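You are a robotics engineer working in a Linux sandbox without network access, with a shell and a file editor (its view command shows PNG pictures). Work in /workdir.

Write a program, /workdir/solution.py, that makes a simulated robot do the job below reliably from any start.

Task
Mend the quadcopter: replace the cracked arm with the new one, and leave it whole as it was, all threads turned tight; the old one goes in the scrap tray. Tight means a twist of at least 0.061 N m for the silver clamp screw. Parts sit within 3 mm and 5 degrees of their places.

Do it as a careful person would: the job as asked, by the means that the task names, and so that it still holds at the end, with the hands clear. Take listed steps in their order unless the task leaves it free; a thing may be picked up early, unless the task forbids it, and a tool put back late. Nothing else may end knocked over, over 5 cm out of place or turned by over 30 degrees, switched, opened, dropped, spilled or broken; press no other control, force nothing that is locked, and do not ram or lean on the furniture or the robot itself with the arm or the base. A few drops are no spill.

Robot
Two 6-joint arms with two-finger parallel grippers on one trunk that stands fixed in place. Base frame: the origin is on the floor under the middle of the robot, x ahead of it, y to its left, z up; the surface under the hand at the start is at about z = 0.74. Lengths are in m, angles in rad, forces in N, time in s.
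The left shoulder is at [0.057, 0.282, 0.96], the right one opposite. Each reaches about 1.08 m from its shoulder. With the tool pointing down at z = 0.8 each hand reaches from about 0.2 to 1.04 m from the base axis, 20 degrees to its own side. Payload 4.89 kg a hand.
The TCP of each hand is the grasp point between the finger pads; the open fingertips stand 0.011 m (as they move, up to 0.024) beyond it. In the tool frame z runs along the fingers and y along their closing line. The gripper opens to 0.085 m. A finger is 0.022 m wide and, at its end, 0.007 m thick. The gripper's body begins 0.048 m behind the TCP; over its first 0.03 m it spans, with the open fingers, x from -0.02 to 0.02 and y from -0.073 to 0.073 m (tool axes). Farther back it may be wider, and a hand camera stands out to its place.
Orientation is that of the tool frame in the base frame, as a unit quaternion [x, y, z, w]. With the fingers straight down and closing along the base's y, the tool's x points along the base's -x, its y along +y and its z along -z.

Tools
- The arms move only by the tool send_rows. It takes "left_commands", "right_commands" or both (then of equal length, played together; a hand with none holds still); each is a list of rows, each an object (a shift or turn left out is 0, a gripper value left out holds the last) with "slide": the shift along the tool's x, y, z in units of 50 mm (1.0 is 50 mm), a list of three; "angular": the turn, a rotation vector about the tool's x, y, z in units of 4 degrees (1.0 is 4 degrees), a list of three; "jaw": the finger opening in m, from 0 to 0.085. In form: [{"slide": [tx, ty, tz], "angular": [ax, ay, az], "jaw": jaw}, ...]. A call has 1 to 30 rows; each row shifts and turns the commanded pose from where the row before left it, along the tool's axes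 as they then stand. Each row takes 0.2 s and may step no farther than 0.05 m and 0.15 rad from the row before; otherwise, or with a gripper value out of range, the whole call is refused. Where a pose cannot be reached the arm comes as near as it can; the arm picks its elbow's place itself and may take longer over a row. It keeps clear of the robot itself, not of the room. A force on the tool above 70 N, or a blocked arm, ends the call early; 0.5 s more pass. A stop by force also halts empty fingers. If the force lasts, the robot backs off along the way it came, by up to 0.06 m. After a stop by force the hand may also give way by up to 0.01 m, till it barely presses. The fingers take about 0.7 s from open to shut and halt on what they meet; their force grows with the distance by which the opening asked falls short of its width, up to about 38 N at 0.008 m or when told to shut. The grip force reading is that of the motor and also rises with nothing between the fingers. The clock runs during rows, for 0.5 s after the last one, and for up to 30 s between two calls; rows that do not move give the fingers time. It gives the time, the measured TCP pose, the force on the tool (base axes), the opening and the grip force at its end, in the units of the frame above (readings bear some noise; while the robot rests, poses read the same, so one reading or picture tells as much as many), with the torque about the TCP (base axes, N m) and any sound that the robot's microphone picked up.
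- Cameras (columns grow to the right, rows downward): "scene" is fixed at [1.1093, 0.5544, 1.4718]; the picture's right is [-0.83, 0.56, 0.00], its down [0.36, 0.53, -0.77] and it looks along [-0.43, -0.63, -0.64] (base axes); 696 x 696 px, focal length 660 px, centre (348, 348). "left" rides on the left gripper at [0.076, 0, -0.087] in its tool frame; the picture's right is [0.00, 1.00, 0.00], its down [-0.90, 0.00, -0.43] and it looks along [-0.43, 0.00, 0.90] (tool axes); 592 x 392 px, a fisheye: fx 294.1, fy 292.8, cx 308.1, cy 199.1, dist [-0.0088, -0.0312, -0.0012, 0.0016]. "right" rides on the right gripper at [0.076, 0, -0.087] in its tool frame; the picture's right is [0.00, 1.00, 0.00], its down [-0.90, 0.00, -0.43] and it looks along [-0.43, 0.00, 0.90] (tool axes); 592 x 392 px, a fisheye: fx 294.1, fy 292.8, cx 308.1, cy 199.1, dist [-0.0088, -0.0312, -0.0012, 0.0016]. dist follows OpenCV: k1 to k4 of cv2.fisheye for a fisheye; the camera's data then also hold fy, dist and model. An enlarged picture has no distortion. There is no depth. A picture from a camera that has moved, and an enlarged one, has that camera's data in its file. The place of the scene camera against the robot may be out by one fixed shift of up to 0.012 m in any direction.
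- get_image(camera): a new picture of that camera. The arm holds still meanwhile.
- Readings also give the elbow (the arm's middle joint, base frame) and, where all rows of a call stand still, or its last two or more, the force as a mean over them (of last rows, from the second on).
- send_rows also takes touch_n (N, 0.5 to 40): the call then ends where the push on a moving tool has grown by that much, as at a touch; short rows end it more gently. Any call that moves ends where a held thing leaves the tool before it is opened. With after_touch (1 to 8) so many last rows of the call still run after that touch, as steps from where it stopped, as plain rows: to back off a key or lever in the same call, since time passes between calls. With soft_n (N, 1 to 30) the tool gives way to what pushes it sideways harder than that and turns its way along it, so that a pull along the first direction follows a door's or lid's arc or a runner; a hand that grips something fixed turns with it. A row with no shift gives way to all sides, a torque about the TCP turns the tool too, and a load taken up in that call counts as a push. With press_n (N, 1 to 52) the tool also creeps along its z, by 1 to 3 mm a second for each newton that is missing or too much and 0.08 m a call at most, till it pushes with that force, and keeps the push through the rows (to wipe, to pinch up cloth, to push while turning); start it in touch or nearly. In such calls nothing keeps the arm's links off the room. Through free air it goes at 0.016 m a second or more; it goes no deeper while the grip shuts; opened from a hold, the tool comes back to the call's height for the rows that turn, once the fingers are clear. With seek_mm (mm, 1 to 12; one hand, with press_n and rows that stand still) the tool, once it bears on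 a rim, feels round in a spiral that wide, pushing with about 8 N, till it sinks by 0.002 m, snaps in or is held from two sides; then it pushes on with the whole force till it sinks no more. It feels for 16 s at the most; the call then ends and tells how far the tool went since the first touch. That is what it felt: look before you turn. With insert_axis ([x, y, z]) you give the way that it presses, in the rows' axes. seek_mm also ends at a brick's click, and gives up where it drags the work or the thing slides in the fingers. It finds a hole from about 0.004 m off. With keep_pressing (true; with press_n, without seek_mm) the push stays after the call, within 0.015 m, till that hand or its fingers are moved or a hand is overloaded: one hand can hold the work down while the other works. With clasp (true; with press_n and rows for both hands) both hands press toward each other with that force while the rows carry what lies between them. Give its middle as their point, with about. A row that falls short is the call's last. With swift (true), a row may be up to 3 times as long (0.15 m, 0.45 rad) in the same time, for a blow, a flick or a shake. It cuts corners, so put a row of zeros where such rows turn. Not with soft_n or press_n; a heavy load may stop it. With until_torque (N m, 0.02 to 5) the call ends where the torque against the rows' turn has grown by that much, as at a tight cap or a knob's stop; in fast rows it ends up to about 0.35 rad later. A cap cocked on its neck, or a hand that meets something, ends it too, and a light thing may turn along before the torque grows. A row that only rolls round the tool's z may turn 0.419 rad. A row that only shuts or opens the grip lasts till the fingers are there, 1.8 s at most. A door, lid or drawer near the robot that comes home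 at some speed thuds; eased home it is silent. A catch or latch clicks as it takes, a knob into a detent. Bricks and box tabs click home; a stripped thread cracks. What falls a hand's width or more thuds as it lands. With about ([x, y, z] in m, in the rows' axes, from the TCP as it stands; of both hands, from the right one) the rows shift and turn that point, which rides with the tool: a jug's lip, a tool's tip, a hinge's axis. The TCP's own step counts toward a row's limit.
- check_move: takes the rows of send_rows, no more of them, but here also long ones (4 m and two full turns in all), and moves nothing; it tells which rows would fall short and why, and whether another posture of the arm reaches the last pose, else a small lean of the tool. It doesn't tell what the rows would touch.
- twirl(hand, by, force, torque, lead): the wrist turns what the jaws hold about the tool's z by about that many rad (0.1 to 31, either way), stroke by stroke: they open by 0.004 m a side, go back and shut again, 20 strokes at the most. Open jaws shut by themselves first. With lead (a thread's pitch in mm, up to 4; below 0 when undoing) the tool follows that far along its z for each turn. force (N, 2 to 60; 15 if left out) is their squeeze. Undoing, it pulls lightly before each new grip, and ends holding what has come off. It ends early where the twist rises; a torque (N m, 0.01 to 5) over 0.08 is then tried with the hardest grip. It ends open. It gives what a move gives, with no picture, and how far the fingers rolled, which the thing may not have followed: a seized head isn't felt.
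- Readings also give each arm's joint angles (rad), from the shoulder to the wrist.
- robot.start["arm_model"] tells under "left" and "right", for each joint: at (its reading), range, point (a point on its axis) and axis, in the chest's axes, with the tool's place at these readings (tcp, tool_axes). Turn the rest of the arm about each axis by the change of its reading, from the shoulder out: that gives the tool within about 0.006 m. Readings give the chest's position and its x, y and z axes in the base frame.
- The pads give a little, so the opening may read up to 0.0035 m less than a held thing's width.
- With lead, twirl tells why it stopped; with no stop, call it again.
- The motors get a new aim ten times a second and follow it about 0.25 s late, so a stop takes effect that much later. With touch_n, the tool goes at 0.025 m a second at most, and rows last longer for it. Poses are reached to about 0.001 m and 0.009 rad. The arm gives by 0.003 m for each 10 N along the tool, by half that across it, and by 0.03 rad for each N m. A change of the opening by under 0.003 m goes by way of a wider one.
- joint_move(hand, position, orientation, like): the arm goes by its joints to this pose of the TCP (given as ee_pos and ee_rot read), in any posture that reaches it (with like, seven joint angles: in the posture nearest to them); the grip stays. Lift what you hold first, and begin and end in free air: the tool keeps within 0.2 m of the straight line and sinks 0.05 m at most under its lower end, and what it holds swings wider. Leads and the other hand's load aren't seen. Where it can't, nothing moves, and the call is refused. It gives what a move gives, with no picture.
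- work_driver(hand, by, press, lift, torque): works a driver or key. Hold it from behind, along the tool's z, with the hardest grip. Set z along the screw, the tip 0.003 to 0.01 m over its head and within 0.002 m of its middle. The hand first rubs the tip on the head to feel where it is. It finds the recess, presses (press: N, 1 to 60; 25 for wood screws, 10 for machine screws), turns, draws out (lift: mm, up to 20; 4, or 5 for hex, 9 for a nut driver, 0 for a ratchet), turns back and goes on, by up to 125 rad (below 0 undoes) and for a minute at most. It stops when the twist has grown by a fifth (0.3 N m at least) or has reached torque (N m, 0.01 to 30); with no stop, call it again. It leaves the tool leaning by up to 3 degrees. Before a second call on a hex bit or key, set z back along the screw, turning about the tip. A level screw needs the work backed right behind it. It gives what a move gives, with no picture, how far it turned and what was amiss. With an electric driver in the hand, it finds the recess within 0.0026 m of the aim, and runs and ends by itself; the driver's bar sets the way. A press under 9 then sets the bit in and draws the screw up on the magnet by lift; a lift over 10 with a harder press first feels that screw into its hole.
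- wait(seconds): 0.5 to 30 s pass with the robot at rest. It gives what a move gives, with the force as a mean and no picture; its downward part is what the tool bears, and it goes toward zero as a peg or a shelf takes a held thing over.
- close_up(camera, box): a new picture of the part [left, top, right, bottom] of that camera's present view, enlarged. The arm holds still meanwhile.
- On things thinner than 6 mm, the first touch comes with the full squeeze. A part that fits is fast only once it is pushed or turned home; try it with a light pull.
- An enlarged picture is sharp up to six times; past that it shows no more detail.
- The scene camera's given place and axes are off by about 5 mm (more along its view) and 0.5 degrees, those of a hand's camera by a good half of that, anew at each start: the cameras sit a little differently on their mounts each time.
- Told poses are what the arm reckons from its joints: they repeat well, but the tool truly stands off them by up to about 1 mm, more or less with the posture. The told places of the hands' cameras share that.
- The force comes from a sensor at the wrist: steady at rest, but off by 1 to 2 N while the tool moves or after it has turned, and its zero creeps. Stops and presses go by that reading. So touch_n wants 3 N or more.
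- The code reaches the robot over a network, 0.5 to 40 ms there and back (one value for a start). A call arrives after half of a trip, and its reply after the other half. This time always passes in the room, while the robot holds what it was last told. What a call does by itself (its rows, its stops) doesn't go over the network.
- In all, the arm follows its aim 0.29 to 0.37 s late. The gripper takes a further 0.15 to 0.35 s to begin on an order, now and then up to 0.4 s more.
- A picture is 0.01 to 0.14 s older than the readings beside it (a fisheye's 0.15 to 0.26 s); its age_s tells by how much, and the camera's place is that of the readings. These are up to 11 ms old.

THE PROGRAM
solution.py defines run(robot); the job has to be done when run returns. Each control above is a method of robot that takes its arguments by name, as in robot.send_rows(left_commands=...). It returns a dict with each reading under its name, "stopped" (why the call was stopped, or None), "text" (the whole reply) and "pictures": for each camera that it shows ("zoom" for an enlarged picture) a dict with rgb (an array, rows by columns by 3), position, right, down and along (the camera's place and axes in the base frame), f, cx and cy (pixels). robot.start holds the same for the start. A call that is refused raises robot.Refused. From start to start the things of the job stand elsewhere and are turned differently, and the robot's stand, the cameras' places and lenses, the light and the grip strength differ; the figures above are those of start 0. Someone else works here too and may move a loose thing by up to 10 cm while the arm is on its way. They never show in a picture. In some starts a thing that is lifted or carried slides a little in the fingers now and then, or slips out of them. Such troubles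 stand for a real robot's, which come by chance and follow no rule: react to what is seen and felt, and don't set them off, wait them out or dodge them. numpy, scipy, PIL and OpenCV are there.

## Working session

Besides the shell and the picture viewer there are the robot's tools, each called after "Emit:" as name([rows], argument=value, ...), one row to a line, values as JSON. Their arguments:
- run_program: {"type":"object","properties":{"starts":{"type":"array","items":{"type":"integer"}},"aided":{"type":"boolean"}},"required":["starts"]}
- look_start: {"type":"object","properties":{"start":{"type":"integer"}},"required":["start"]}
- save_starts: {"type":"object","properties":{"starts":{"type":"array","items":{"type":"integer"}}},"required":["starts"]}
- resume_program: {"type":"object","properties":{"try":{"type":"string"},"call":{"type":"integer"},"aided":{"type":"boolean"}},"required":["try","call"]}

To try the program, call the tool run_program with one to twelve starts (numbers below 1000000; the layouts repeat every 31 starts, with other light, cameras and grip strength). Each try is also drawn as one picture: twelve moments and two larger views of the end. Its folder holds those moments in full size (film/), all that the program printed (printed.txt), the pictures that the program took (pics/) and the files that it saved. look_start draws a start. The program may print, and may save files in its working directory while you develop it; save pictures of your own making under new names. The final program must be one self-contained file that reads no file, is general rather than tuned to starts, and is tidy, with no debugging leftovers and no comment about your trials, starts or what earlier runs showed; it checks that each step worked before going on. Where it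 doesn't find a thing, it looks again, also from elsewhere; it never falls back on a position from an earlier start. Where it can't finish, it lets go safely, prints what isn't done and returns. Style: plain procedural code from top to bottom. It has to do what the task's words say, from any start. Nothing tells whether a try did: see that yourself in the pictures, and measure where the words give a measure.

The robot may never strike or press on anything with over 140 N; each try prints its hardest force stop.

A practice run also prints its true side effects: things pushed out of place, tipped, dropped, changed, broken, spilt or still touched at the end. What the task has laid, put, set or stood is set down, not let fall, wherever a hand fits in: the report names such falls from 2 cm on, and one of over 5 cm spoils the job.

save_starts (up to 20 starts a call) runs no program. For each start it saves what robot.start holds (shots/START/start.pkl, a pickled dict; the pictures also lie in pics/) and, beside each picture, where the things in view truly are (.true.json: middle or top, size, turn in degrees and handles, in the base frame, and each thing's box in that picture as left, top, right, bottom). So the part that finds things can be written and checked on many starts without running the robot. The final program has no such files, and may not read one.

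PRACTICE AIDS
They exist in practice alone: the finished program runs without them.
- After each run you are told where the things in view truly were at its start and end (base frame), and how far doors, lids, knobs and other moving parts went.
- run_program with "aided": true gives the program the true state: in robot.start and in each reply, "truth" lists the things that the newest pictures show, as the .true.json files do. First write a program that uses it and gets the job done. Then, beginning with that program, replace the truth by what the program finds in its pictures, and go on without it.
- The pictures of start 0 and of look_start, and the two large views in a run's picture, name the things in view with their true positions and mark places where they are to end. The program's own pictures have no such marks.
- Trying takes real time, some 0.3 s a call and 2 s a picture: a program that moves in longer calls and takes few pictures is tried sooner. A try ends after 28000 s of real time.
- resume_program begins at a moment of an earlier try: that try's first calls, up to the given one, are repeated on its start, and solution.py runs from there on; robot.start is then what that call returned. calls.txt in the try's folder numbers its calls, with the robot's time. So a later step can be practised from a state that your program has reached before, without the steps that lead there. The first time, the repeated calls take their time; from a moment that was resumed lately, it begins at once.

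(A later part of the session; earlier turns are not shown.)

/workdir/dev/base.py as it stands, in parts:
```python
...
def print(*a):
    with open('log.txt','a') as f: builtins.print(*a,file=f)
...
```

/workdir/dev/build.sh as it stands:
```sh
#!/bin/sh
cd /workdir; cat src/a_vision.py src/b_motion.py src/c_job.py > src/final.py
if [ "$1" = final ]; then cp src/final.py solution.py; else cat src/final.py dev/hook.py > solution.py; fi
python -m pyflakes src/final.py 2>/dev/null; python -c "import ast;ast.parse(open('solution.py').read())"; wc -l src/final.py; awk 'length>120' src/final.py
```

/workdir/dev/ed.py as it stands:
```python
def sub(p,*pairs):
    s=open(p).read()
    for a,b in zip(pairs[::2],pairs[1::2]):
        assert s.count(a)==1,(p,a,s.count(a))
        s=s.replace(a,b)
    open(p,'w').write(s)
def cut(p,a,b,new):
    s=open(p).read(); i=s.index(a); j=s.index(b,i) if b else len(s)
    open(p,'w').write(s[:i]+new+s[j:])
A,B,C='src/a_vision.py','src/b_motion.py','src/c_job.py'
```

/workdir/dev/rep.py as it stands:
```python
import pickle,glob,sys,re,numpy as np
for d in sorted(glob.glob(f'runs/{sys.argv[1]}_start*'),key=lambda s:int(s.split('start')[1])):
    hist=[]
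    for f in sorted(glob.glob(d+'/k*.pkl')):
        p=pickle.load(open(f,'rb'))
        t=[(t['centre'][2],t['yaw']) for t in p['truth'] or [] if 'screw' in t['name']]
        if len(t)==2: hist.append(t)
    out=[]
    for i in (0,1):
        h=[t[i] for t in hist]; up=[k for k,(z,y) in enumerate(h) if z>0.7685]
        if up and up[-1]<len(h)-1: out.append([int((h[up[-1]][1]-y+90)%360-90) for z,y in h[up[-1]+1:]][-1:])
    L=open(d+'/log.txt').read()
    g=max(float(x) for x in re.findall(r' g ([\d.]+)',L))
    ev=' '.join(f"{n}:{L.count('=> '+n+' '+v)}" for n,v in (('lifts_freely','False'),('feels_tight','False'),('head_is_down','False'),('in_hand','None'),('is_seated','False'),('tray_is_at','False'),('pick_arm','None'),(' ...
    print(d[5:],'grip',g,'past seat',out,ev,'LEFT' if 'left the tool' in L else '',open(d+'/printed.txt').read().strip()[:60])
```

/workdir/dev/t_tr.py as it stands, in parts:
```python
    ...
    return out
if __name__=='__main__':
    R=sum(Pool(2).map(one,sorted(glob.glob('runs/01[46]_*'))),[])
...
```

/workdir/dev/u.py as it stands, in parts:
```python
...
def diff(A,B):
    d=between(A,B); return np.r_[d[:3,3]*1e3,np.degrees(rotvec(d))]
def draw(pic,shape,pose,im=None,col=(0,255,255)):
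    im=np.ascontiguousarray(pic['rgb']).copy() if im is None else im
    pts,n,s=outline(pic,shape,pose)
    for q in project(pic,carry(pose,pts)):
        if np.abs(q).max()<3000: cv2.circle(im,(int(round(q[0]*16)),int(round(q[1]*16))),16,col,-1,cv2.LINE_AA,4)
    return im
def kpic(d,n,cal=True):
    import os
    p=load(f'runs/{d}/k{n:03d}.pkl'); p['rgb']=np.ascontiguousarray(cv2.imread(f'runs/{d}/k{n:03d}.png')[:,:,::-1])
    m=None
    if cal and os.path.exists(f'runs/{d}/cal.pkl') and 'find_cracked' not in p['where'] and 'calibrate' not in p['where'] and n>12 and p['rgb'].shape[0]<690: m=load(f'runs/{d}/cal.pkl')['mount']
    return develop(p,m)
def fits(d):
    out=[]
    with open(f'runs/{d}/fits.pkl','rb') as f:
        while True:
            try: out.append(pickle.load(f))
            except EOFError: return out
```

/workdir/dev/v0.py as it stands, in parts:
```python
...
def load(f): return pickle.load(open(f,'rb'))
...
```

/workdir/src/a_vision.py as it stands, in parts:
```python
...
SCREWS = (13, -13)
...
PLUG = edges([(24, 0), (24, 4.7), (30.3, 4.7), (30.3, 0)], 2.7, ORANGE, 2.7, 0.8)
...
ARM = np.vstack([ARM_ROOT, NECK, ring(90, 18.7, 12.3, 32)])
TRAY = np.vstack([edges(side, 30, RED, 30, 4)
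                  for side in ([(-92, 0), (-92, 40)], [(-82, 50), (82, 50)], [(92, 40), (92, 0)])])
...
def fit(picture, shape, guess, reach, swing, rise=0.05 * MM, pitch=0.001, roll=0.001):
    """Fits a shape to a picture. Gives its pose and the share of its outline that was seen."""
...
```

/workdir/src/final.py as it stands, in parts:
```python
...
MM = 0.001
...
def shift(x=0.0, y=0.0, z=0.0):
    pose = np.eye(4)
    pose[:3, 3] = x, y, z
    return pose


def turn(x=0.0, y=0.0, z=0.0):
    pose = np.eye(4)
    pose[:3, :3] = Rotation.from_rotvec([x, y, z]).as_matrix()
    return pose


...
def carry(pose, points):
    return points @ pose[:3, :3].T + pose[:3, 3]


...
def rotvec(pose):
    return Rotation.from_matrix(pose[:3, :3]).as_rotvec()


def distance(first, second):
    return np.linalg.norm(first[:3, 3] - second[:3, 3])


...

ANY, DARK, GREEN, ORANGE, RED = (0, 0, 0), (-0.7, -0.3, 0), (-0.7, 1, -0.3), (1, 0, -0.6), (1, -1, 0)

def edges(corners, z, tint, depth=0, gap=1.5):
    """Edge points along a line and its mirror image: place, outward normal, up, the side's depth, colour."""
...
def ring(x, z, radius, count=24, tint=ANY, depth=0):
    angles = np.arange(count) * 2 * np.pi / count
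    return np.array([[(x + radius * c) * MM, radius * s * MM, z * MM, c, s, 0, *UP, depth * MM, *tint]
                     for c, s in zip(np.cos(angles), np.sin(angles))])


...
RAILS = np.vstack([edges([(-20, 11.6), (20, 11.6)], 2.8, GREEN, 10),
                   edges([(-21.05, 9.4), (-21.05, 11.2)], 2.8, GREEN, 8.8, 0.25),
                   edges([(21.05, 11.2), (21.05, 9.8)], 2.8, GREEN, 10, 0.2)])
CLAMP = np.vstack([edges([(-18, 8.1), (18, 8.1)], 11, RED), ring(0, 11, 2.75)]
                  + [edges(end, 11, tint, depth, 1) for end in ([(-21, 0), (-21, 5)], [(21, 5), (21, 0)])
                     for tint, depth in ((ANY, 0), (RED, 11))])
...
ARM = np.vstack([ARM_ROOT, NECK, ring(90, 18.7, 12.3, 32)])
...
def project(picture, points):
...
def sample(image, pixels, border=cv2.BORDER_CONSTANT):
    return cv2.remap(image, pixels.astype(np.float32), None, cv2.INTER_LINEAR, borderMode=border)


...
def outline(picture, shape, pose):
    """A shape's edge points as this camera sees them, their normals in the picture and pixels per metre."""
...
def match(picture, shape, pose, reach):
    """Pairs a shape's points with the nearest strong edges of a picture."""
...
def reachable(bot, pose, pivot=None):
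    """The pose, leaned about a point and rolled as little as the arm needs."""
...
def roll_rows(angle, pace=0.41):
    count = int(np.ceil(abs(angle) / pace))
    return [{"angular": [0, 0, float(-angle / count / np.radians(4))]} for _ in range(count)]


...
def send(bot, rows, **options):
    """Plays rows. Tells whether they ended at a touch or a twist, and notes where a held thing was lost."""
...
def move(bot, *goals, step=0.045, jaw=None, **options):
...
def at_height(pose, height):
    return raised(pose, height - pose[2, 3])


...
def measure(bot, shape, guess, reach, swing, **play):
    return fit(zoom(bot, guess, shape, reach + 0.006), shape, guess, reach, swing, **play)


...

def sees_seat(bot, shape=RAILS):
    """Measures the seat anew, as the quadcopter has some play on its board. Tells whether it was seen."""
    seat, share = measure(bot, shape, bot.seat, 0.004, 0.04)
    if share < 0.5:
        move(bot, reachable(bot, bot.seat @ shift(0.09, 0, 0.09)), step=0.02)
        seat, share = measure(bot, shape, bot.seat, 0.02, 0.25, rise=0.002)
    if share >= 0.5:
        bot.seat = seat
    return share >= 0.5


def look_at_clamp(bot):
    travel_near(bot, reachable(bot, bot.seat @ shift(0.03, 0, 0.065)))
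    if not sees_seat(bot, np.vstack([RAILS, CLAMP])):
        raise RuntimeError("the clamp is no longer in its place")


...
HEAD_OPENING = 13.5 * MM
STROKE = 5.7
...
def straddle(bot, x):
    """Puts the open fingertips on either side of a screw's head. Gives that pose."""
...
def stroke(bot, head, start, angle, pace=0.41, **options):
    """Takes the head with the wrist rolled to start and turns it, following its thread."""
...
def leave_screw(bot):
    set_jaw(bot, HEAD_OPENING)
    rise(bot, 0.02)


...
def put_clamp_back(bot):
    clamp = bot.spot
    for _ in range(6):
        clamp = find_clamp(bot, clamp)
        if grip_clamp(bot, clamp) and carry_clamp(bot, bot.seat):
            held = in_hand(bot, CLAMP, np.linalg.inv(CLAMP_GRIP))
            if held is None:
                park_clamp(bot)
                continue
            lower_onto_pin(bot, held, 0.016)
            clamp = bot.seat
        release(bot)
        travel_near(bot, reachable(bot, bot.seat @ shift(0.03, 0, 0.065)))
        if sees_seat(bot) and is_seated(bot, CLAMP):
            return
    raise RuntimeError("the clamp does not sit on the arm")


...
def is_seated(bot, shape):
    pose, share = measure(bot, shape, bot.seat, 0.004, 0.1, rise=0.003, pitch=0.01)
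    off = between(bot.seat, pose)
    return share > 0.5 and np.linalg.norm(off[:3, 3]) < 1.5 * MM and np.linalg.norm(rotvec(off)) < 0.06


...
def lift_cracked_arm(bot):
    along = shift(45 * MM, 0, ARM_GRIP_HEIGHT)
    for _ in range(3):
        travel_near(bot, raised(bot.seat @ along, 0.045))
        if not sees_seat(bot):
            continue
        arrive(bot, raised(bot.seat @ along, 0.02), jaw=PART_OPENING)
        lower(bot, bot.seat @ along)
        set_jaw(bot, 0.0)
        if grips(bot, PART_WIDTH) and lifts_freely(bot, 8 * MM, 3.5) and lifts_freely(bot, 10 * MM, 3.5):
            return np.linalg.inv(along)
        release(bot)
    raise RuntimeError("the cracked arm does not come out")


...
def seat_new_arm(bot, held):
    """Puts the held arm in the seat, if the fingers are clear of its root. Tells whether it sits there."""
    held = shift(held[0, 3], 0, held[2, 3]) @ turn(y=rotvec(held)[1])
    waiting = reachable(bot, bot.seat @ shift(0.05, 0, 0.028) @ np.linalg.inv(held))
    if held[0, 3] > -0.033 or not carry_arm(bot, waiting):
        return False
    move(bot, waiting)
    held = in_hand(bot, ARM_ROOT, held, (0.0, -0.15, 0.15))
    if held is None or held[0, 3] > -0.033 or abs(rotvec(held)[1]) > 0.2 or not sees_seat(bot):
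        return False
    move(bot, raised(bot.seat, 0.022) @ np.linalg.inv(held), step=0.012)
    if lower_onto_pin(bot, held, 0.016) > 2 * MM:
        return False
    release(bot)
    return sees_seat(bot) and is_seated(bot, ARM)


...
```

Emit:
run_program(starts=[31,32,33,36,38,40], aided=true)

```text
start 31: the program ran to its end; ended at 436 s after 204 calls; force stops 0; side effects: none; picture: runs/018_start31/film.png
truly, at the start (base frame, m): new arm middle [0.625, 0.044, 0.761], turned -56.0 degrees; red arm clamp middle [0.824, 0.054, 0.769], turned 180.0 degrees; silver clamp screw middle [0.837, 0.054, 0.766], turned -135.0 degrees; silver clamp screw middle [0.811, 0.054, 0.766], turned -135.0 degrees; cracked arm middle [0.783, 0.054, 0.772], turned 180.0 degrees; scrap tray top [0.725, -0.176, 0.744], turned -160.0 degrees; scrap tray middle [0.725, -0.176, 0.755], turned -160.0 degrees; yellow hex driver middle [1.045, 0.192, 0.815], turned -135.0 degrees; long-range quadcopter middle [0.893, 0.054, 0.778], turned -135.0 degrees
truly, at the end (base frame, m): new arm middle [0.783, 0.056, 0.772], turned 179.0 degrees; red arm clamp middle [0.824, 0.055, 0.769], turned 179.0 degrees; silver clamp screw middle [0.837, 0.055, 0.766], turned -2.0 degrees; silver clamp screw middle [0.811, 0.056, 0.766], turned -5.0 degrees; cracked arm middle [0.724, -0.176, 0.765], turned 20.0 degrees; scrap tray top [0.725, -0.176, 0.744], turned -160.0 degrees; long-range quadcopter middle [0.893, 0.054, 0.778], turned -136.0 degrees; yellow hex driver middle [1.045, 0.192, 0.815], turned -135.0 degrees; scrap tray middle [0.725, -0.176, 0.755], turned -160.0 degrees; leaflet middle [1.068, -0.144, 0.873], turned -134.0 degrees
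The new arm is fitted, both screws are tight and the cracked arm lies in the tray.

start 32: the program ran to its end; ended at 537 s after 258 calls; force stops 0; side effects: none; picture: runs/018_start32/film.png
truly, at the start (base frame, m): new arm middle [0.668, -0.058, 0.761], turned 40.0 degrees; red arm clamp middle [0.859, 0.09, 0.769], turned 180.0 degrees; silver clamp screw middle [0.872, 0.09, 0.766], turned -135.0 degrees; silver clamp screw middle [0.846, 0.09, 0.766], turned -135.0 degrees; cracked arm middle [0.818, 0.09, 0.772], turned 180.0 degrees; scrap tray top [0.805, -0.21, 0.744], turned 163.0 degrees; scrap tray middle [0.805, -0.21, 0.755], turned 163.0 degrees
truly, at the end (base frame, m): new arm middle [0.819, 0.091, 0.772], turned 178.0 degrees; red arm clamp middle [0.86, 0.09, 0.769], turned 178.0 degrees; silver clamp screw middle [0.872, 0.09, 0.766], turned -3.0 degrees; silver clamp screw middle [0.846, 0.09, 0.766], turned 3.0 degrees; cracked arm middle [0.798, -0.203, 0.765], turned -14.0 degrees; scrap tray top [0.805, -0.21, 0.744], turned 163.0 degrees; long-range quadcopter middle [0.928, 0.09, 0.778], turned -136.0 degrees; yellow hex driver middle [1.081, 0.227, 0.815], turned -135.0 degrees; leaflet middle [1.142, -0.074, 0.873], turned -135.0 degrees; scrap tray middle [0.805, -0.21, 0.755], turned 163.0 degrees
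The new arm is fitted, both screws are tight and the cracked arm lies in the tray.

start 33: the program ran to its end; ended at 815 s after 491 calls; force stops 0; side effects: none; picture: runs/018_start33/film.png
truly, at the start (base frame, m): new arm middle [0.732, -0.048, 0.766], turned -134.0 degrees; red arm clamp middle [0.859, 0.09, 0.769], turned 180.0 degrees; silver clamp screw middle [0.872, 0.09, 0.766], turned -135.0 degrees; silver clamp screw middle [0.846, 0.09, 0.766], turned -135.0 degrees; cracked arm middle [0.818, 0.09, 0.772], turned 180.0 degrees; scrap tray top [0.762, -0.162, 0.744], turned -136.0 degrees; scrap tray middle [0.762, -0.162, 0.755], turned -136.0 degrees; leaflet middle [1.071, -0.132, 0.873], turned -135.0 degrees
truly, at the end (base frame, m): new arm middle [0.656, 0.091, 0.761], turned -17.0 degrees; red arm clamp middle [0.86, 0.16, 0.751], turned 180.0 degrees; silver clamp screw middle [0.874, 0.16, 0.759], turned 51.0 degrees; silver clamp screw middle [0.847, 0.16, 0.759], turned 48.0 degrees; cracked arm middle [0.753, -0.155, 0.756], turned 45.0 degrees; scrap tray top [0.762, -0.163, 0.744], turned -136.0 degrees; scrap tray middle [0.762, -0.163, 0.755], turned -136.0 degrees; long-range quadcopter middle [0.929, 0.089, 0.778], turned -135.0 degrees
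Stopped, as the new arm does not sit in its place. Not done: fit the new arm, put the clamp back, tighten the screws.

start 36: the program ran to its end; ended at 477 s after 228 calls; force stops 0; side effects: none; picture: runs/018_start36/film.png
truly, at the start (base frame, m): new arm middle [0.638, -0.054, 0.761], turned -176.0 degrees; red arm clamp middle [0.859, 0.019, 0.769], turned 180.0 degrees; silver clamp screw middle [0.872, 0.019, 0.766], turned -135.0 degrees; silver clamp screw middle [0.846, 0.019, 0.766], turned -135.0 degrees; cracked arm middle [0.818, 0.019, 0.772], turned 180.0 degrees; scrap tray top [0.771, -0.216, 0.744], turned -151.0 degrees; scrap tray middle [0.771, -0.216, 0.755], turned -151.0 degrees
truly, at the end (base frame, m): new arm middle [0.818, 0.021, 0.772], turned 178.0 degrees; red arm clamp middle [0.859, 0.02, 0.769], turned 178.0 degrees; silver clamp screw middle [0.872, 0.019, 0.766], turned -17.0 degrees; silver clamp screw middle [0.846, 0.02, 0.766], turned -15.0 degrees; cracked arm middle [0.767, -0.218, 0.765], turned 29.0 degrees; scrap tray top [0.771, -0.216, 0.744], turned -151.0 degrees; long-range quadcopter middle [0.928, 0.019, 0.778], turned -136.0 degrees; yellow hex driver middle [1.08, 0.157, 0.815], turned -135.0 degrees; scrap tray middle [0.771, -0.216, 0.755], turned -151.0 degrees; leaflet middle [1.133, -0.148, 0.873], turned -131.0 degrees
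The new arm is fitted, both screws are tight and the cracked arm lies in the tray.

start 38: the program ran to its end; ended at 580 s after 345 calls; force stops 0; side effects: none; picture: runs/018_start38/film.png
truly, at the start (base frame, m): new arm middle [0.623, -0.002, 0.761], turned -114.0 degrees; red arm clamp middle [0.824, 0.054, 0.769], turned -180.0 degrees; silver clamp screw middle [0.837, 0.054, 0.766], turned -135.0 degrees; silver clamp screw middle [0.811, 0.054, 0.766], turned -135.0 degrees; cracked arm middle [0.783, 0.054, 0.772], turned -180.0 degrees; scrap tray top [0.76, -0.175, 0.744], turned 26.0 degrees; scrap tray middle [0.76, -0.175, 0.755], turned 26.0 degrees
truly, at the end (base frame, m): new arm middle [0.784, 0.055, 0.772], turned 180.0 degrees; red arm clamp middle [0.825, 0.055, 0.77], turned -179.0 degrees; silver clamp screw middle [0.837, 0.054, 0.77], turned 28.0 degrees; silver clamp screw middle [0.811, 0.054, 0.77], turned 27.0 degrees; cracked arm middle [0.758, -0.176, 0.765], turned 26.0 degrees; scrap tray top [0.76, -0.175, 0.744], turned 26.0 degrees; long-range quadcopter middle [0.893, 0.055, 0.778], turned -135.0 degrees; scrap tray middle [0.76, -0.175, 0.755], turned 26.0 degrees; yellow hex driver middle [1.045, 0.192, 0.815], turned -135.0 degrees; leaflet middle [1.034, -0.191, 0.873], turned -137.0 degrees
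Stopped, as the clamp does not sit on the arm. Not done: put the clamp back, tighten the screws.

start 40: the program ran to its end; ended at 440 s after 211 calls; force stops 0; side effects: none; picture: runs/018_start40/film.png
truly, at the start (base frame, m): new arm middle [0.635, -0.092, 0.761], turned 142.0 degrees; red arm clamp middle [0.644, 0.071, 0.769], turned -135.0 degrees; silver clamp screw middle [0.653, 0.081, 0.766], turned -90.0 degrees; silver clamp screw middle [0.635, 0.062, 0.766], turned -90.0 degrees; cracked arm middle [0.615, 0.042, 0.772], turned -135.0 degrees; scrap tray top [0.767, -0.132, 0.744], turned -89.0 degrees; yellow hex driver middle [0.703, 0.325, 0.815], turned -90.0 degrees; scrap tray middle [0.767, -0.132, 0.755], turned -89.0 degrees; long-range quadcopter middle [0.693, 0.12, 0.778], turned -90.0 degrees
truly, at the end (base frame, m): new arm middle [0.614, 0.043, 0.772], turned -135.0 degrees; red arm clamp middle [0.644, 0.072, 0.769], turned -135.0 degrees; silver clamp screw middle [0.653, 0.081, 0.766], turned 68.0 degrees; silver clamp screw middle [0.634, 0.063, 0.766], turned 63.0 degrees; cracked arm middle [0.765, -0.131, 0.765], turned -89.0 degrees; scrap tray top [0.767, -0.132, 0.744], turned -89.0 degrees; long-range quadcopter middle [0.693, 0.12, 0.778], turned -91.0 degrees; yellow hex driver middle [0.703, 0.325, 0.815], turned -90.0 degrees; scrap tray middle [0.767, -0.132, 0.755], turned -89.0 degrees; leaflet middle [0.954, 0.12, 0.873], turned -88.0 degrees
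The new arm is fitted, both screws are tight and the cracked arm lies in the tray.
```

```bash
cd /workdir; python dev/rep.py 018; for s in 33 38; do echo == $s; grep -h "calibrate_camera\|feel_height" runs/018_start$s/log.txt | grep "=>"; awk '/^[0-9]/{n=$1;w=$2} n>=100&&n<=200&&/^   (fit|=>)/&&w!~/locate/{print n,w,$0}' runs/018_start$s/log.txt | sed 's/\/measure//; s/\/zoom//; s/ at \[[^]]*\]//' | tr -s ' ' | grep -v "look_at_arm\|lifts_freely" | cut -c1-150 | head -24; done
```

```text
018_start31 grip 44.6 past seat [[48], [52]]   The new arm is fitted, both screws are tight and the cracked
018_start32 grip 40.4 past seat [[45], [51]]   The new arm is fitted, both screws are tight and the cracked
018_start33 grip 40.8 past seat [[0], [0]] in_hand:1 LEFT Stopped, as the new arm does not sit in its place. Not done:
018_start36 grip 45.4 past seat [[64], [54]]   The new arm is fitted, both screws are tight and the cracked
018_start38 grip 28.5 past seat [] is_seated:6  Stopped, as the clamp does not sit on the arm. Not done: put
018_start40 grip 31.3 past seat [[37], [40]]   The new arm is fitted, both screws are tight and the cracked
== 33
   => calibrate_camera True mount [2.7 0.2 -0.2] [0.27 -0.29 0.03] seat [858.7 89.1 764.7]
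   => feel_height True mount [2.7 -0.2 0.6] [0.27 -0.29 0.03] seat [858.7 89.1 763.8]
109 pick_arm fit ARM-93 share 0.31 moved [-0.8 0.2 -0.0] [-0.0 0.0 -0.9] ERR [43.2 -11.7 50.7] [-0.6 89.1 -0.7]
117 scrap_cracked_arm/pick_arm/rise => pick_arm [-44.6 0.5 -12.7] [-0.1 0.0 -0.1] 
122 lay_in_tray/tray_is_at/snap => tray_is_at True 
124 lay_in_tray/tray_is_at/snap => tray_is_at True 
141 pick_arm fit ARM-93 share 0.33 moved [-1.8 -6.2 0.0] [0.0 -0.0 1.7] ERR [18.4 -14.9 44.6] [0.4 68.1 0.5]
149 fit_new_arm/pick_arm/rise => pick_arm [-36.6 -1.6 -13.6] [0.1 -0.4 0.2] 
184 pick_arm fit ARM share 0.79 moved [0.1 0.1 -0.6] [0.3 0.4 0.0] ERR [-0.7 -0.2 -0.5] [-0.3 -0.5 0.2]
192 fit_new_arm/pick_arm/rise => pick_arm [-45.8 0.1 -13.7] [0.1 0.0 -0.2] 
198 seat_new_arm/in_hand fit ARM_ROOT share 0.99 moved [0.8 0.9 0.7] [-0.0 0.3 -0.1] ERR [0.8 1.1 0.7] [-0.0 1.0 -0.6]
198 seat_new_arm/in_hand fit ARM_ROOT share 0.56 moved [2.7 1.1 2.9] [-0.0 1.9 -0.6] ERR [1.8 1.3 -3.7] [0.0 -6.0 -1.1]
198 seat_new_arm/in_hand fit ARM_ROOT share 0.99 moved [0.2 0.9 -5.9] [-0.0 -7.7 -0.1] ERR [0.9 1.1 0.9] [-0.0 1.6 -0.6]
198 seat_new_arm/in_hand => in_hand [-45.0 0.9 -13.0] [-0.0 0.4 -0.1] 
199 sees_seat fit RAILS share 0.36 moved [0.3 2.5 -0.0] [-0.0 -0.0 0.2] ERR [1.5 2.5 -0.2] [0.0 0.0 -0.3]
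== 38
   => calibrate_camera True mount [-2.1 1.2 0.3] [-0.21 -0.32 0.32] seat [823.5 54.7 763.3]
   => feel_height True mount [-2.1 1.5 -0.3] [-0.21 -0.32 0.32] seat [823.5 54.7 763.9]
100 lay_in_tray/tray_is_at/snap => tray_is_at True 
102 lay_in_tray/tray_is_at/snap => tray_is_at True 
119 pick_arm fit ARM-93 share 0.42 moved [2.3 0.1 0.0] [-0.0 -0.0 -0.2] ERR [43.2 -11.6 44.3] [-0.1 89.1 -0.2]
125 fit_new_arm/pick_arm/rise => pick_arm [-44.4 -0.3 -14.3] [0.1 -0.2 -0.1] 
160 pick_arm fit ARM share 0.73 moved [-0.1 0.4 -0.2] [0.2 0.9 0.0] ERR [-0.9 -0.0 -0.2] [-0.2 -0.3 0.2]
168 fit_new_arm/pick_arm/rise => pick_arm [-44.8 -0.5 -14.5] [-0.4 -0.0 -0.1] 
174 seat_new_arm/in_hand fit ARM_ROOT share 0.99 moved [1.6 0.1 0.6] [0.0 0.3 -0.3] ERR [0.7 -0.0 0.9] [0.2 1.2 -0.6]
174 seat_new_arm/in_hand fit ARM_ROOT share 0.99 moved [2.9 0.1 6.8] [0.0 8.5 -0.3] ERR [0.7 -0.0 0.8] [0.2 0.8 -0.6]
174 seat_new_arm/in_hand fit ARM_ROOT share 0.99 moved [1.1 0.1 -5.8] [0.0 -7.9 -0.2] ERR [0.7 -0.0 1.1] [0.2 1.5 -0.6]
174 seat_new_arm/in_hand => in_hand [-43.2 0.1 -14.0] [0.0 0.3 -0.3] 
175 sees_seat fit RAILS share 0.36 moved [0.4 2.3 -0.0] [-0.0 -0.0 0.2] ERR [1.0 1.7 -0.1] [-0.0 -0.0 -0.2]
177 sees_seat fit RAILS share 0.42 moved [0.1 2.2 0.1] [0.0 -0.0 0.1] ERR [0.7 1.6 -0.0] [-0.0 -0.0 -0.2]
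```

```bash
cd /workdir; cat > dev/show.py <<'E'
from u import *
ims=[]
for a in sys.argv[1:]:
    d,n=a.split(':'); n=int(n); p=kpic(d,n); fs=[f for f in fits(d) if f['id']==n]
    im=p['rgb']
    if fs: f=max(fs,key=lambda f:f['share']); im=draw(p,f['shape'],f['pose']); print(a,f['name'],round(f['share'],2))
    ims.append(cv2.resize(im,(500,500)))
cv2.imwrite('dev/t.png',np.hstack(ims)[:,:,::-1])
E
grep -B3 -m1 "is_seated False" runs/018_start38/log.txt | sed 's/TRUTH.*//' | cut -c1-170; python dev/show.py 018_start33:199 018_start38:175 018_start38:177
```

```text
   fit RAILS share 0.51 moved [-0.2 0.5 -0.0] [-0.0 0.0 0.1] at [823.8 53.8 766.1] ERR [0.2 0.2 2.1] [-0.0 -0.0 0.0]
245 is_seated/measure/zoom PIC left 
   fit CLAMP share 1.00 moved [0.6 0.1 -2.0] [0.0 -0.0 0.2] at [823.2 53.6 764.1] ERR [0.8 0.4 -0.4] [-0.0 -0.0 0.2]
   => is_seated False 
018_start33:199 RAILS 0.36
018_start38:175 RAILS 0.36
018_start38:177 RAILS 0.42
```

View /workdir/dev/t.png

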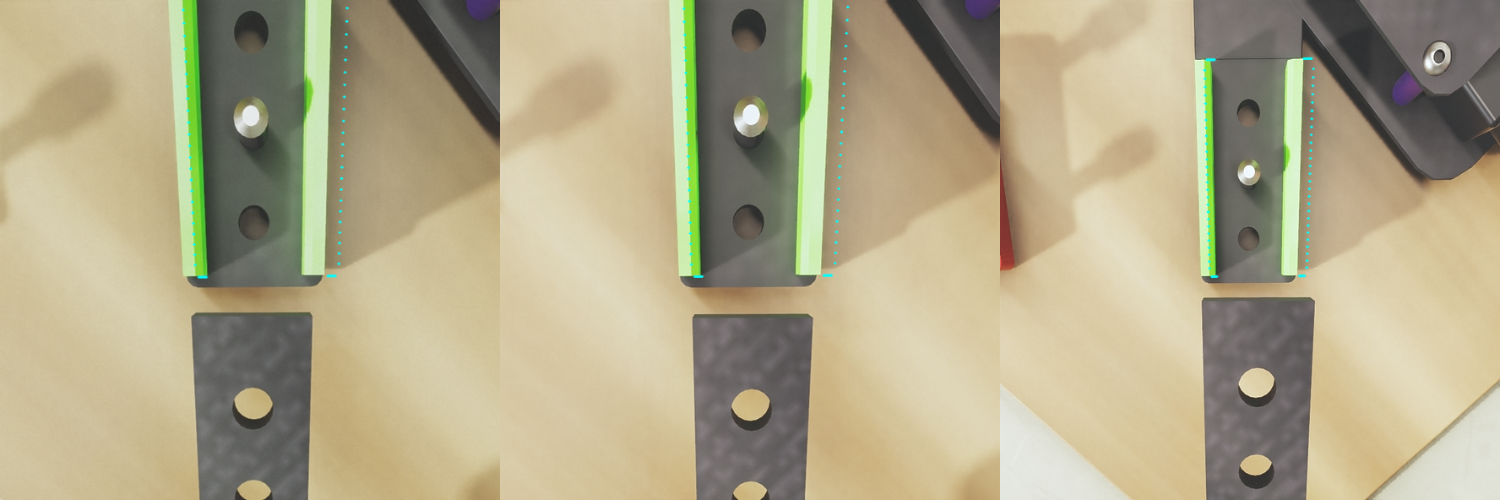

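```bash
cd /workdir; cat > dev/t_rail.py <<'E'
from u import *
import os
def true_seat(p):
    t=[t for t in p['truth'] if 'quadc' in t['name']]
    return shift(*t[0]['centre'])@turn(z=np.radians(t[0]['yaw'])-np.pi/4)@shift(0.069,0,-0.014) if t else None
def items():
    for d in sorted(glob.glob('runs/01[4689]_*')+glob.glob('runs/02*')):
        d=d[5:]; seen={}
        if not os.path.exists(f'runs/{d}/fits.pkl'): continue
        fs=fits(d)
        for i,f in enumerate(fs):
            if f['name'] in('RAILS','EMPTY_SEAT','FILLED_SEAT') and f['a'][0]<0.005:
                kind='empty' if fs[i-1]['name']=='ARM_ROOT' else 'clamp' if fs[i-1]['name']=='CLAMP' and 'in_hand' in fs[i-1]['where'] else 'arm'
                seen[kind]=seen.get(kind,0)+1
                if seen[kind]<=(2 if kind=='arm' else 1): yield d,kind,f
if __name__=='__main__':
    # measure the empty seat's features
    R=[]
    for d,kind,f in items():
        if kind=='empty' and f['share']>0.6:
            p=kpic(d,f['id']); row=[]
            for sh in (edges([(20,8.2),(-20,8.2)],-6,GREEN),ring(13,-6,2.5),ring(-13,-6,2.5),edges([(25,9),(25,0)],-6,DARK),RAILS[:54]):
                pts,px,nw=match(p,sh,f['pose'],0.001); _,_,sc=outline(p,sh,f['pose']); n=nw/np.linalg.norm(nw,axis=1)[:,None]
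                e=np.sum((px-project(p,carry(f['pose'],pts)))*n,1)/sc*1e3; row+=[e.mean(),e.std()]
            R.append(row)
    print(len(R),np.nanmedian(R,0),np.nanstd(R,0))
E
python dev/t_rail.py 2>/dev/null
```

```text
20 [ 0.11  0.11  0.17  0.12  0.17  0.1  -0.51  0.01  0.03  0.03] [0.04 0.03 0.02 0.03 0.07 0.03 0.49 0.08 0.03 0.01]
```

```bash
cd /workdir; python - <<'E'
import sys; sys.path.insert(0,'dev')
from ed import *
sub(A,'''TRAY = np.vstack([edges(side''','''EMPTY_SEAT = np.vstack([RAILS, edges([(20, 8.1), (-20, 8.1)], -6, GREEN)] + [ring(x, -6, 2.65, 16) for x in SCREWS])
FILLED_SEAT = np.vstack([RAILS, PLUG, edges([(22, 8), (40, 8)], 0, DARK, 6, 1)])
TRAY = np.vstack([edges(side''')
E
cat > dev/t3.py <<'E'
from t_rail import *
import a_vision as V
R={}
for d,kind,f in items():
    p=kpic(d,f['id']); T=true_seat(p)
    for nm in ('RAILS','EMPTY_SEAT' if kind=='empty' else 'FILLED_SEAT'):
        for off in ((0,0),(0.002,0.002),(-0.002,-0.002)):
            g=f['guess'].copy(); g[2,3]=load(f'runs/{d}/cal.pkl')['seat'][2,3]
            pose,share=fit(p,getattr(V,nm),g@shift(*off),0.004,0.04)
            R.setdefault((kind,nm),[]).append((round(float(share),2),d,f['id'],diff(T if T is not None else g,pose)[[0,1,5]].round(1)))
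for k,v in R.items():
    E=np.array([x[3] for x in v]); print(k,len(v),'share pct',np.percentile([x[0] for x in v],[0,5,25,50]),'err std',E.std(0),'max',np.abs(E).max(0))
    seen=set()
    for x in sorted(v,key=lambda x:x[0]):
        if x[0]<0.6 and x[1:3] not in seen: seen.add(x[1:3]); print('    ',*x)
E
python dev/t3.py
```

```text
('arm', 'RAILS') 153 share pct [0.76 0.92 1.   1.  ] err std [0.62 0.66 0.32] max [1.4 1.3 0.6]
('arm', 'FILLED_SEAT') 153 share pct [0.69 0.78 0.86 0.92] err std [0.61 0.68 0.46] max [1.4 1.4 1.1]
('empty', 'RAILS') 69 share pct [0.35 0.36 0.64 0.71] err std [0.6  1.08 0.33] max [1.6 2.6 0.6]
     0.35 018_start38 175 [ 1.   1.7 -0.2]
     0.36 016_start8 239 [ 0.9  2.6 -0.3]
     0.36 018_start33 199 [ 1.5  2.5 -0.3]
('empty', 'EMPTY_SEAT') 69 share pct [0.51 0.52 0.68 0.76] err std [0.61 0.74 0.34] max [1.6 2.2 0.6]
     0.51 018_start33 199 [ 1.6  0.3 -0.2]
     0.52 016_start8 239 [ 1.   0.5 -0.3]
('clamp', 'RAILS') 63 share pct [0.82 0.83 1.   1.  ] err std [0.53 0.7  0.33] max [1.  1.6 0.6]
('clamp', 'FILLED_SEAT') 63 share pct [0.72 0.72 0.74 0.81] err std [0.54 0.71 0.37] max [1.1 1.6 0.7]
```

```bash
cd /workdir; cat > dev/t3.py <<'E'
from t_rail import *
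for d,kind,f in items():
    if kind!='empty': continue
    p=kpic(d,f['id']); T=true_seat(p)
    pose,share=fit(p,EMPTY_SEAT,f['guess'],0.004,0.04)
    c=lambda y:sample(p['smooth'],project(p,carry(pose,np.array([[x,y,2.8] for x in range(-10,18,2)])*MM))[None]).mean((0,1))
    g=lambda c:np.log(c+25)@GREEN
    print(d,round(share,2),diff(T if T is not None else f['guess'],pose)[[0,1,5]].round(1),c(10.8).round(),c(12.6).round(),c(-12.6).round(),round(g(c(10.8))-g(c(12.6)),2),round(g(c(-10.8))-g(c(-12.6)),2))
E
python dev/t3.py | sort -k2 -n | head -12
```

```text
016_start8 0.51 [ 1.   0.5 -0.3] [192. 203. 174.] [145. 130. 101.] [181. 164. 131.] 0.08 0.09
018_start33 0.52 [ 1.6  0.3 -0.2] [204. 229. 184.] [129. 120.  91.] [193. 178. 138.] 0.11 0.13
018_start38 0.64 [ 1.2 -0.5 -0.2] [210. 239. 193.] [151. 134. 105.] [201. 183. 145.] 0.15 0.14
014_start7 0.66 [ 0.5 -1.3 -0.3] [176. 216. 102.] [113.  92.  69.] [168. 136.  92.] 0.37 0.36
014_start10 0.67 [ 1.4  0.9 -0.4] [151. 195. 114.] [108.  95.  81.] [145. 126. 104.] 0.32 0.32
016_start25 0.68 [ 0.9  0.7 -0.3] [159. 213.  90.] [96. 81. 68.] [157. 127.  94.] 0.45 0.43
016_start6 0.69 [ 0.9 -0.2  0.5] [164. 206. 103.] [89. 78. 63.] [159. 134.  96.] 0.34 0.34
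014_start15 0.73 [ 0.6 -0.1  0.1] [140. 196.  63.] [85. 70. 55.] [140. 108.  74.] 0.53 0.54
018_start36 0.75 [ 1.5 -0.8 -0.3] [163. 209.  98.] [82. 71. 57.] [161. 135.  92.] 0.37 0.37
016_start28 0.76 [-0.2  0.1  0.4] [140. 207.  69.] [94. 76. 60.] [130.  99.  72.] 0.57 0.58
016_start29 0.76 [ 0.8 -1.   0.6] [136. 206.  75.] [80. 72. 60.] [122. 102.  78.] 0.52 0.55
018_start40 0.76 [ 1.1 -0.4 -0.4] [120. 177.  74.] [90. 76. 61.] [95. 79. 62.] 0.49 0.5
```

```bash
cd /workdir; cat > dev/t4.py <<'E'
from t_rail import *
from multiprocessing import Pool
VAR=[(-0.7,1,-0.3),(-0.6,1,-0.15),(-0.5,1,-0.1),(-0.7,1,0)]
def tint(sh,v):
    sh=sh.copy(); sh[np.all(np.isclose(sh[:,10:],(-0.7,1,-0.3)),1),10:]=v; return sh
def jobs():
    for d,kind,f in items(): yield d,kind,f,EMPTY_SEAT if kind=='empty' else FILLED_SEAT
    for d in sorted(glob.glob('runs/01[68]_*')):
        d=d[5:]; fs=fits(d); n=0
        for i,f in enumerate(fs):
            if f['name']=='SCREWED_CLAMP' and 'calibrate' in f['where'] and f['share']>=max(g['share'] for g in fs if g['id']==f['id']) and fs[i-1]['share']!=f['share']: yield d,'cal',f,f['shape']
            if f['name']=='mixed' and n<4: n+=1; yield d,'mixed',f,f['shape']
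def one(j):
    d,kind,f,sh=j; p=kpic(d,f['id']); out=[]
    for v in VAR:
        pose,share=fit(p,tint(sh,v),f['guess'],*f['a'],**f['k']); out.append((share,pose))
    return kind,[o[0] for o in out],[distance(o[1],out[0][1])*1e3 for o in out],d,f['id']
if __name__=='__main__':
    R=Pool(2).map(one,list(jobs()))
    for k in ('empty','arm','clamp','cal','mixed'):
        S=np.array([r[1] for r in R if r[0]==k]); D=np.array([r[2] for r in R if r[0]==k])
        print(k,len(S),'min',S.min(0),'p10',np.percentile(S,10,axis=0),'mean',S.mean(0),'maxdev',D.max(0))
E
python dev/t4.py
```

```text
empty 23 min [0.51 0.66 0.66 0.66] p10 [0.64 0.69 0.68 0.68] mean [0.75 0.78 0.78 0.78] maxdev [0.   0.17 0.18 0.18]
arm 51 min [0.56 0.47 0.56 0.49] p10 [0.8  0.82 0.82 0.81] mean [0.9 0.9 0.9 0.9] maxdev [0.   0.13 0.26 0.1 ]
clamp 21 min [0.41 0.45 0.44 0.44] p10 [0.72 0.73 0.71 0.72] mean [0.78 0.78 0.78 0.78] maxdev [0.   0.54 0.55 0.54]
cal 97 min [0.58 0.62 0.61 0.62] p10 [0.72 0.73 0.75 0.73] mean [0.84 0.85 0.85 0.85] maxdev [0.   0.9  0.99 0.95]
mixed 67 min [0.64 0.63 0.64 0.65] p10 [0.75 0.75 0.77 0.76] mean [0.86 0.87 0.87 0.87] maxdev [0.   0.05 0.06 0.06]
```

```bash
cd /workdir; cat dev/tq.py | head -20; grep -il "crack" runs/*/log.txt | head -0; grep -ho "\['[^]]*\]$" runs/01[1468]_*/log.txt | sed 's/[0-9.-]\+/N/g' | sort | uniq -c | sort -rn | head -12; grep "feels_tight" runs/018_start36/log.txt | sed 's/ t .* F/ F/' | cut -c1-150 | head -8
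```

```text
import pickle,numpy as np,cv2
im=np.full((900,1400,3),255,np.uint8)
for k,s in enumerate((4,17,1,5)):
    D=pickle.load(open(f'runs/009_start{s}/D.pkl','rb'))
    print(s,'g',D[0]['g'],[(d['tag'],d['yaw'],round(d['j'],2),bool(d['stop'])) for d in D if d['tag'] not in('undo','slow','ref')], D[-1]['stop'])
    ox,oy=(k%2)*700+20,(k//2)*450+225
    for t in np.arange(-0.15,0.16,0.05): cv2.line(im,(ox,int(oy-t*1400)),(ox+660,int(oy-t*1400)),(200,200,200) if abs(t)>0.01 else (0,0,0))
    E=[d for d in D if d['tag'] in('shut','undo','slow')]
    for i,d in enumerate(E):
        x=ox+i*9
        for T in d['T']: cv2.circle(im,(x,int(oy-T*1400)),2,(0,0,255),-1)
        if d['yaw']==d['yaw']: cv2.circle(im,(x,int(oy-(-(d['yaw']+135+180)%360-180)*3.5)),2,(255,0,0),-1)
        cv2.circle(im,(x,int(oy+200-(d['w']-0.007)*5e4)),2,(0,160,0),-1)
    cv2.putText(im,f'{s} red:Tz grid .05; blue: screw cw, grid 20deg; green w',(ox,oy-210),0,0.5,(0,0,0))
cv2.imwrite('dev/t.png',im)
    269 ['stopped in row N (left hand): the force on the tool changed by as much as ']
    112 ['stopped in row N (left hand): the force on the tool changed by as much as w']
     69 ['stopped in row N (left hand): the torque grew by the amount asked; the comm']
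     18 ['stopped in row N (left hand): the held thing left the tool; the commanded p']
      4 ['stopped in row N (left hand): the held thing left the tool; the commanded ']
192 tighten_screws/drive_screw/feels_tight F [2.0 -1.8 0.9] Tz 0.02 w 13.6 g 0.0 j6 -0.813  
193 tighten_screws/drive_screw/feels_tight F [-1.3 1.1 -0.7] Tz -0.04 w 13.6 g 0.1 j6 0.703  
194 drive_screw/feels_tight/stroke F [-1.0 0.8 -0.5] Tz -0.03 w 13.6 g 0.0 j6 0.7  
195 drive_screw/feels_tight/stroke F [1.5 0.4 -0.9] Tz -0.08 w 7.6 g 43.8 j6 0.702  
196 drive_screw/feels_tight/stroke F [0.6 0.1 0.0] Tz -0.1 w 7.2 g 44.6 j6 0.529 {'until_torque': 0.099} ['stopped in row 5 (left hand): the torque gr
   => feels_tight True 
219 tighten_screws/drive_screw/feels_tight F [1.4 -1.2 1.3] Tz 0.04 w 13.6 g 0.1 j6 -0.798  
220 tighten_screws/drive_screw/feels_tight F [-1.4 1.0 -1.2] Tz -0.01 w 13.6 g 0.1 j6 0.696  
```

```bash
cd /workdir; python - <<'E'
import sys; sys.path.insert(0,'dev')
from ed import *
sub(A,'(-0.7, 1, -0.3)','(-0.6, 1, -0.15)')
cut(C,'def sees_seat(bot','def look_at_clamp','''def measure_seat(bot, shape):
    """Measures the seat anew, as the quadcopter has some play on its board. Tells whether it was seen."""
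    seat, share = measure(bot, shape, bot.seat, 0.004, 0.04)
    if share < 0.45:
        move(bot, reachable(bot, bot.seat @ shift(0.09, 0, 0.09)), step=0.02)
        seat, share = measure(bot, shape, bot.seat, 0.02, 0.25)
    if share < 0.45:
        return False
    bot.seat = at_height(seat, bot.seat[2, 3])
    return True


''')
sub(C,'if not sees_seat(bot, np.vstack','if not measure_seat(bot, np.vstack',
'''        if sees_seat(bot) and is_seated(bot, CLAMP):''','''        measure_seat(bot, FILLED_SEAT)
        if is_seated(bot, CLAMP):''',
'''        if not sees_seat(bot):
            continue
''','''        measure_seat(bot, FILLED_SEAT)
''',
'''    if held is None or held[0, 3] > -0.033 or abs(rotvec(held)[1]) > 0.2 or not sees_seat(bot):
        return False
''','''    if held is None or held[0, 3] > -0.033 or abs(rotvec(held)[1]) > 0.2:
        return False
''','''    move(bot, waiting)
''','''    move(bot, waiting)
    measure_seat(bot, EMPTY_SEAT)
''',
'''    return sees_seat(bot) and is_seated(bot, ARM)''','''    measure_seat(bot, FILLED_SEAT)
    return is_seated(bot, ARM)''',
'np.linalg.norm(off[:3, 3]) < 1.5 * MM and','np.linalg.norm(off[:3, 3]) < 2.5 * MM and')
E
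cat > dev/exp5.py <<'E'

# over-tightening trial, development only
_tighten0=tighten_screws
def _tighten(bot):
    _tighten0(bot)
    hook=bot.robot; bot.robot=hook.r
    yaws=lambda:[t['yaw'] for t in bot.robot.get_image(camera='left')['truth'] if 'screw' in t['name']]
    a=yaws(); head=straddle(bot,13); snd=''
    for k in range(8):
        stroke(bot,head,STROKE/2,-STROKE); snd+='CRACK' if 'crack' in bot.now['text'] else ''
    b=yaws(); send(bot,[{'jaw':HEAD_OPENING}]+roll_rows(STROKE/2))
    bot.now=bot.robot.twirl(hand='left',by=6,force=60,torque=2.0); snd+='CRACK' if 'crack' in bot.now['text'] else ''
    print('OVER',a,b,yaws(),snd); leave_screw(bot); bot.robot=hook
tighten_screws=_tighten
E
dev/build.sh; cat dev/exp5.py >> solution.py; grep -n "sees_seat" src/final.py
```

```text
1131 src/final.py
```

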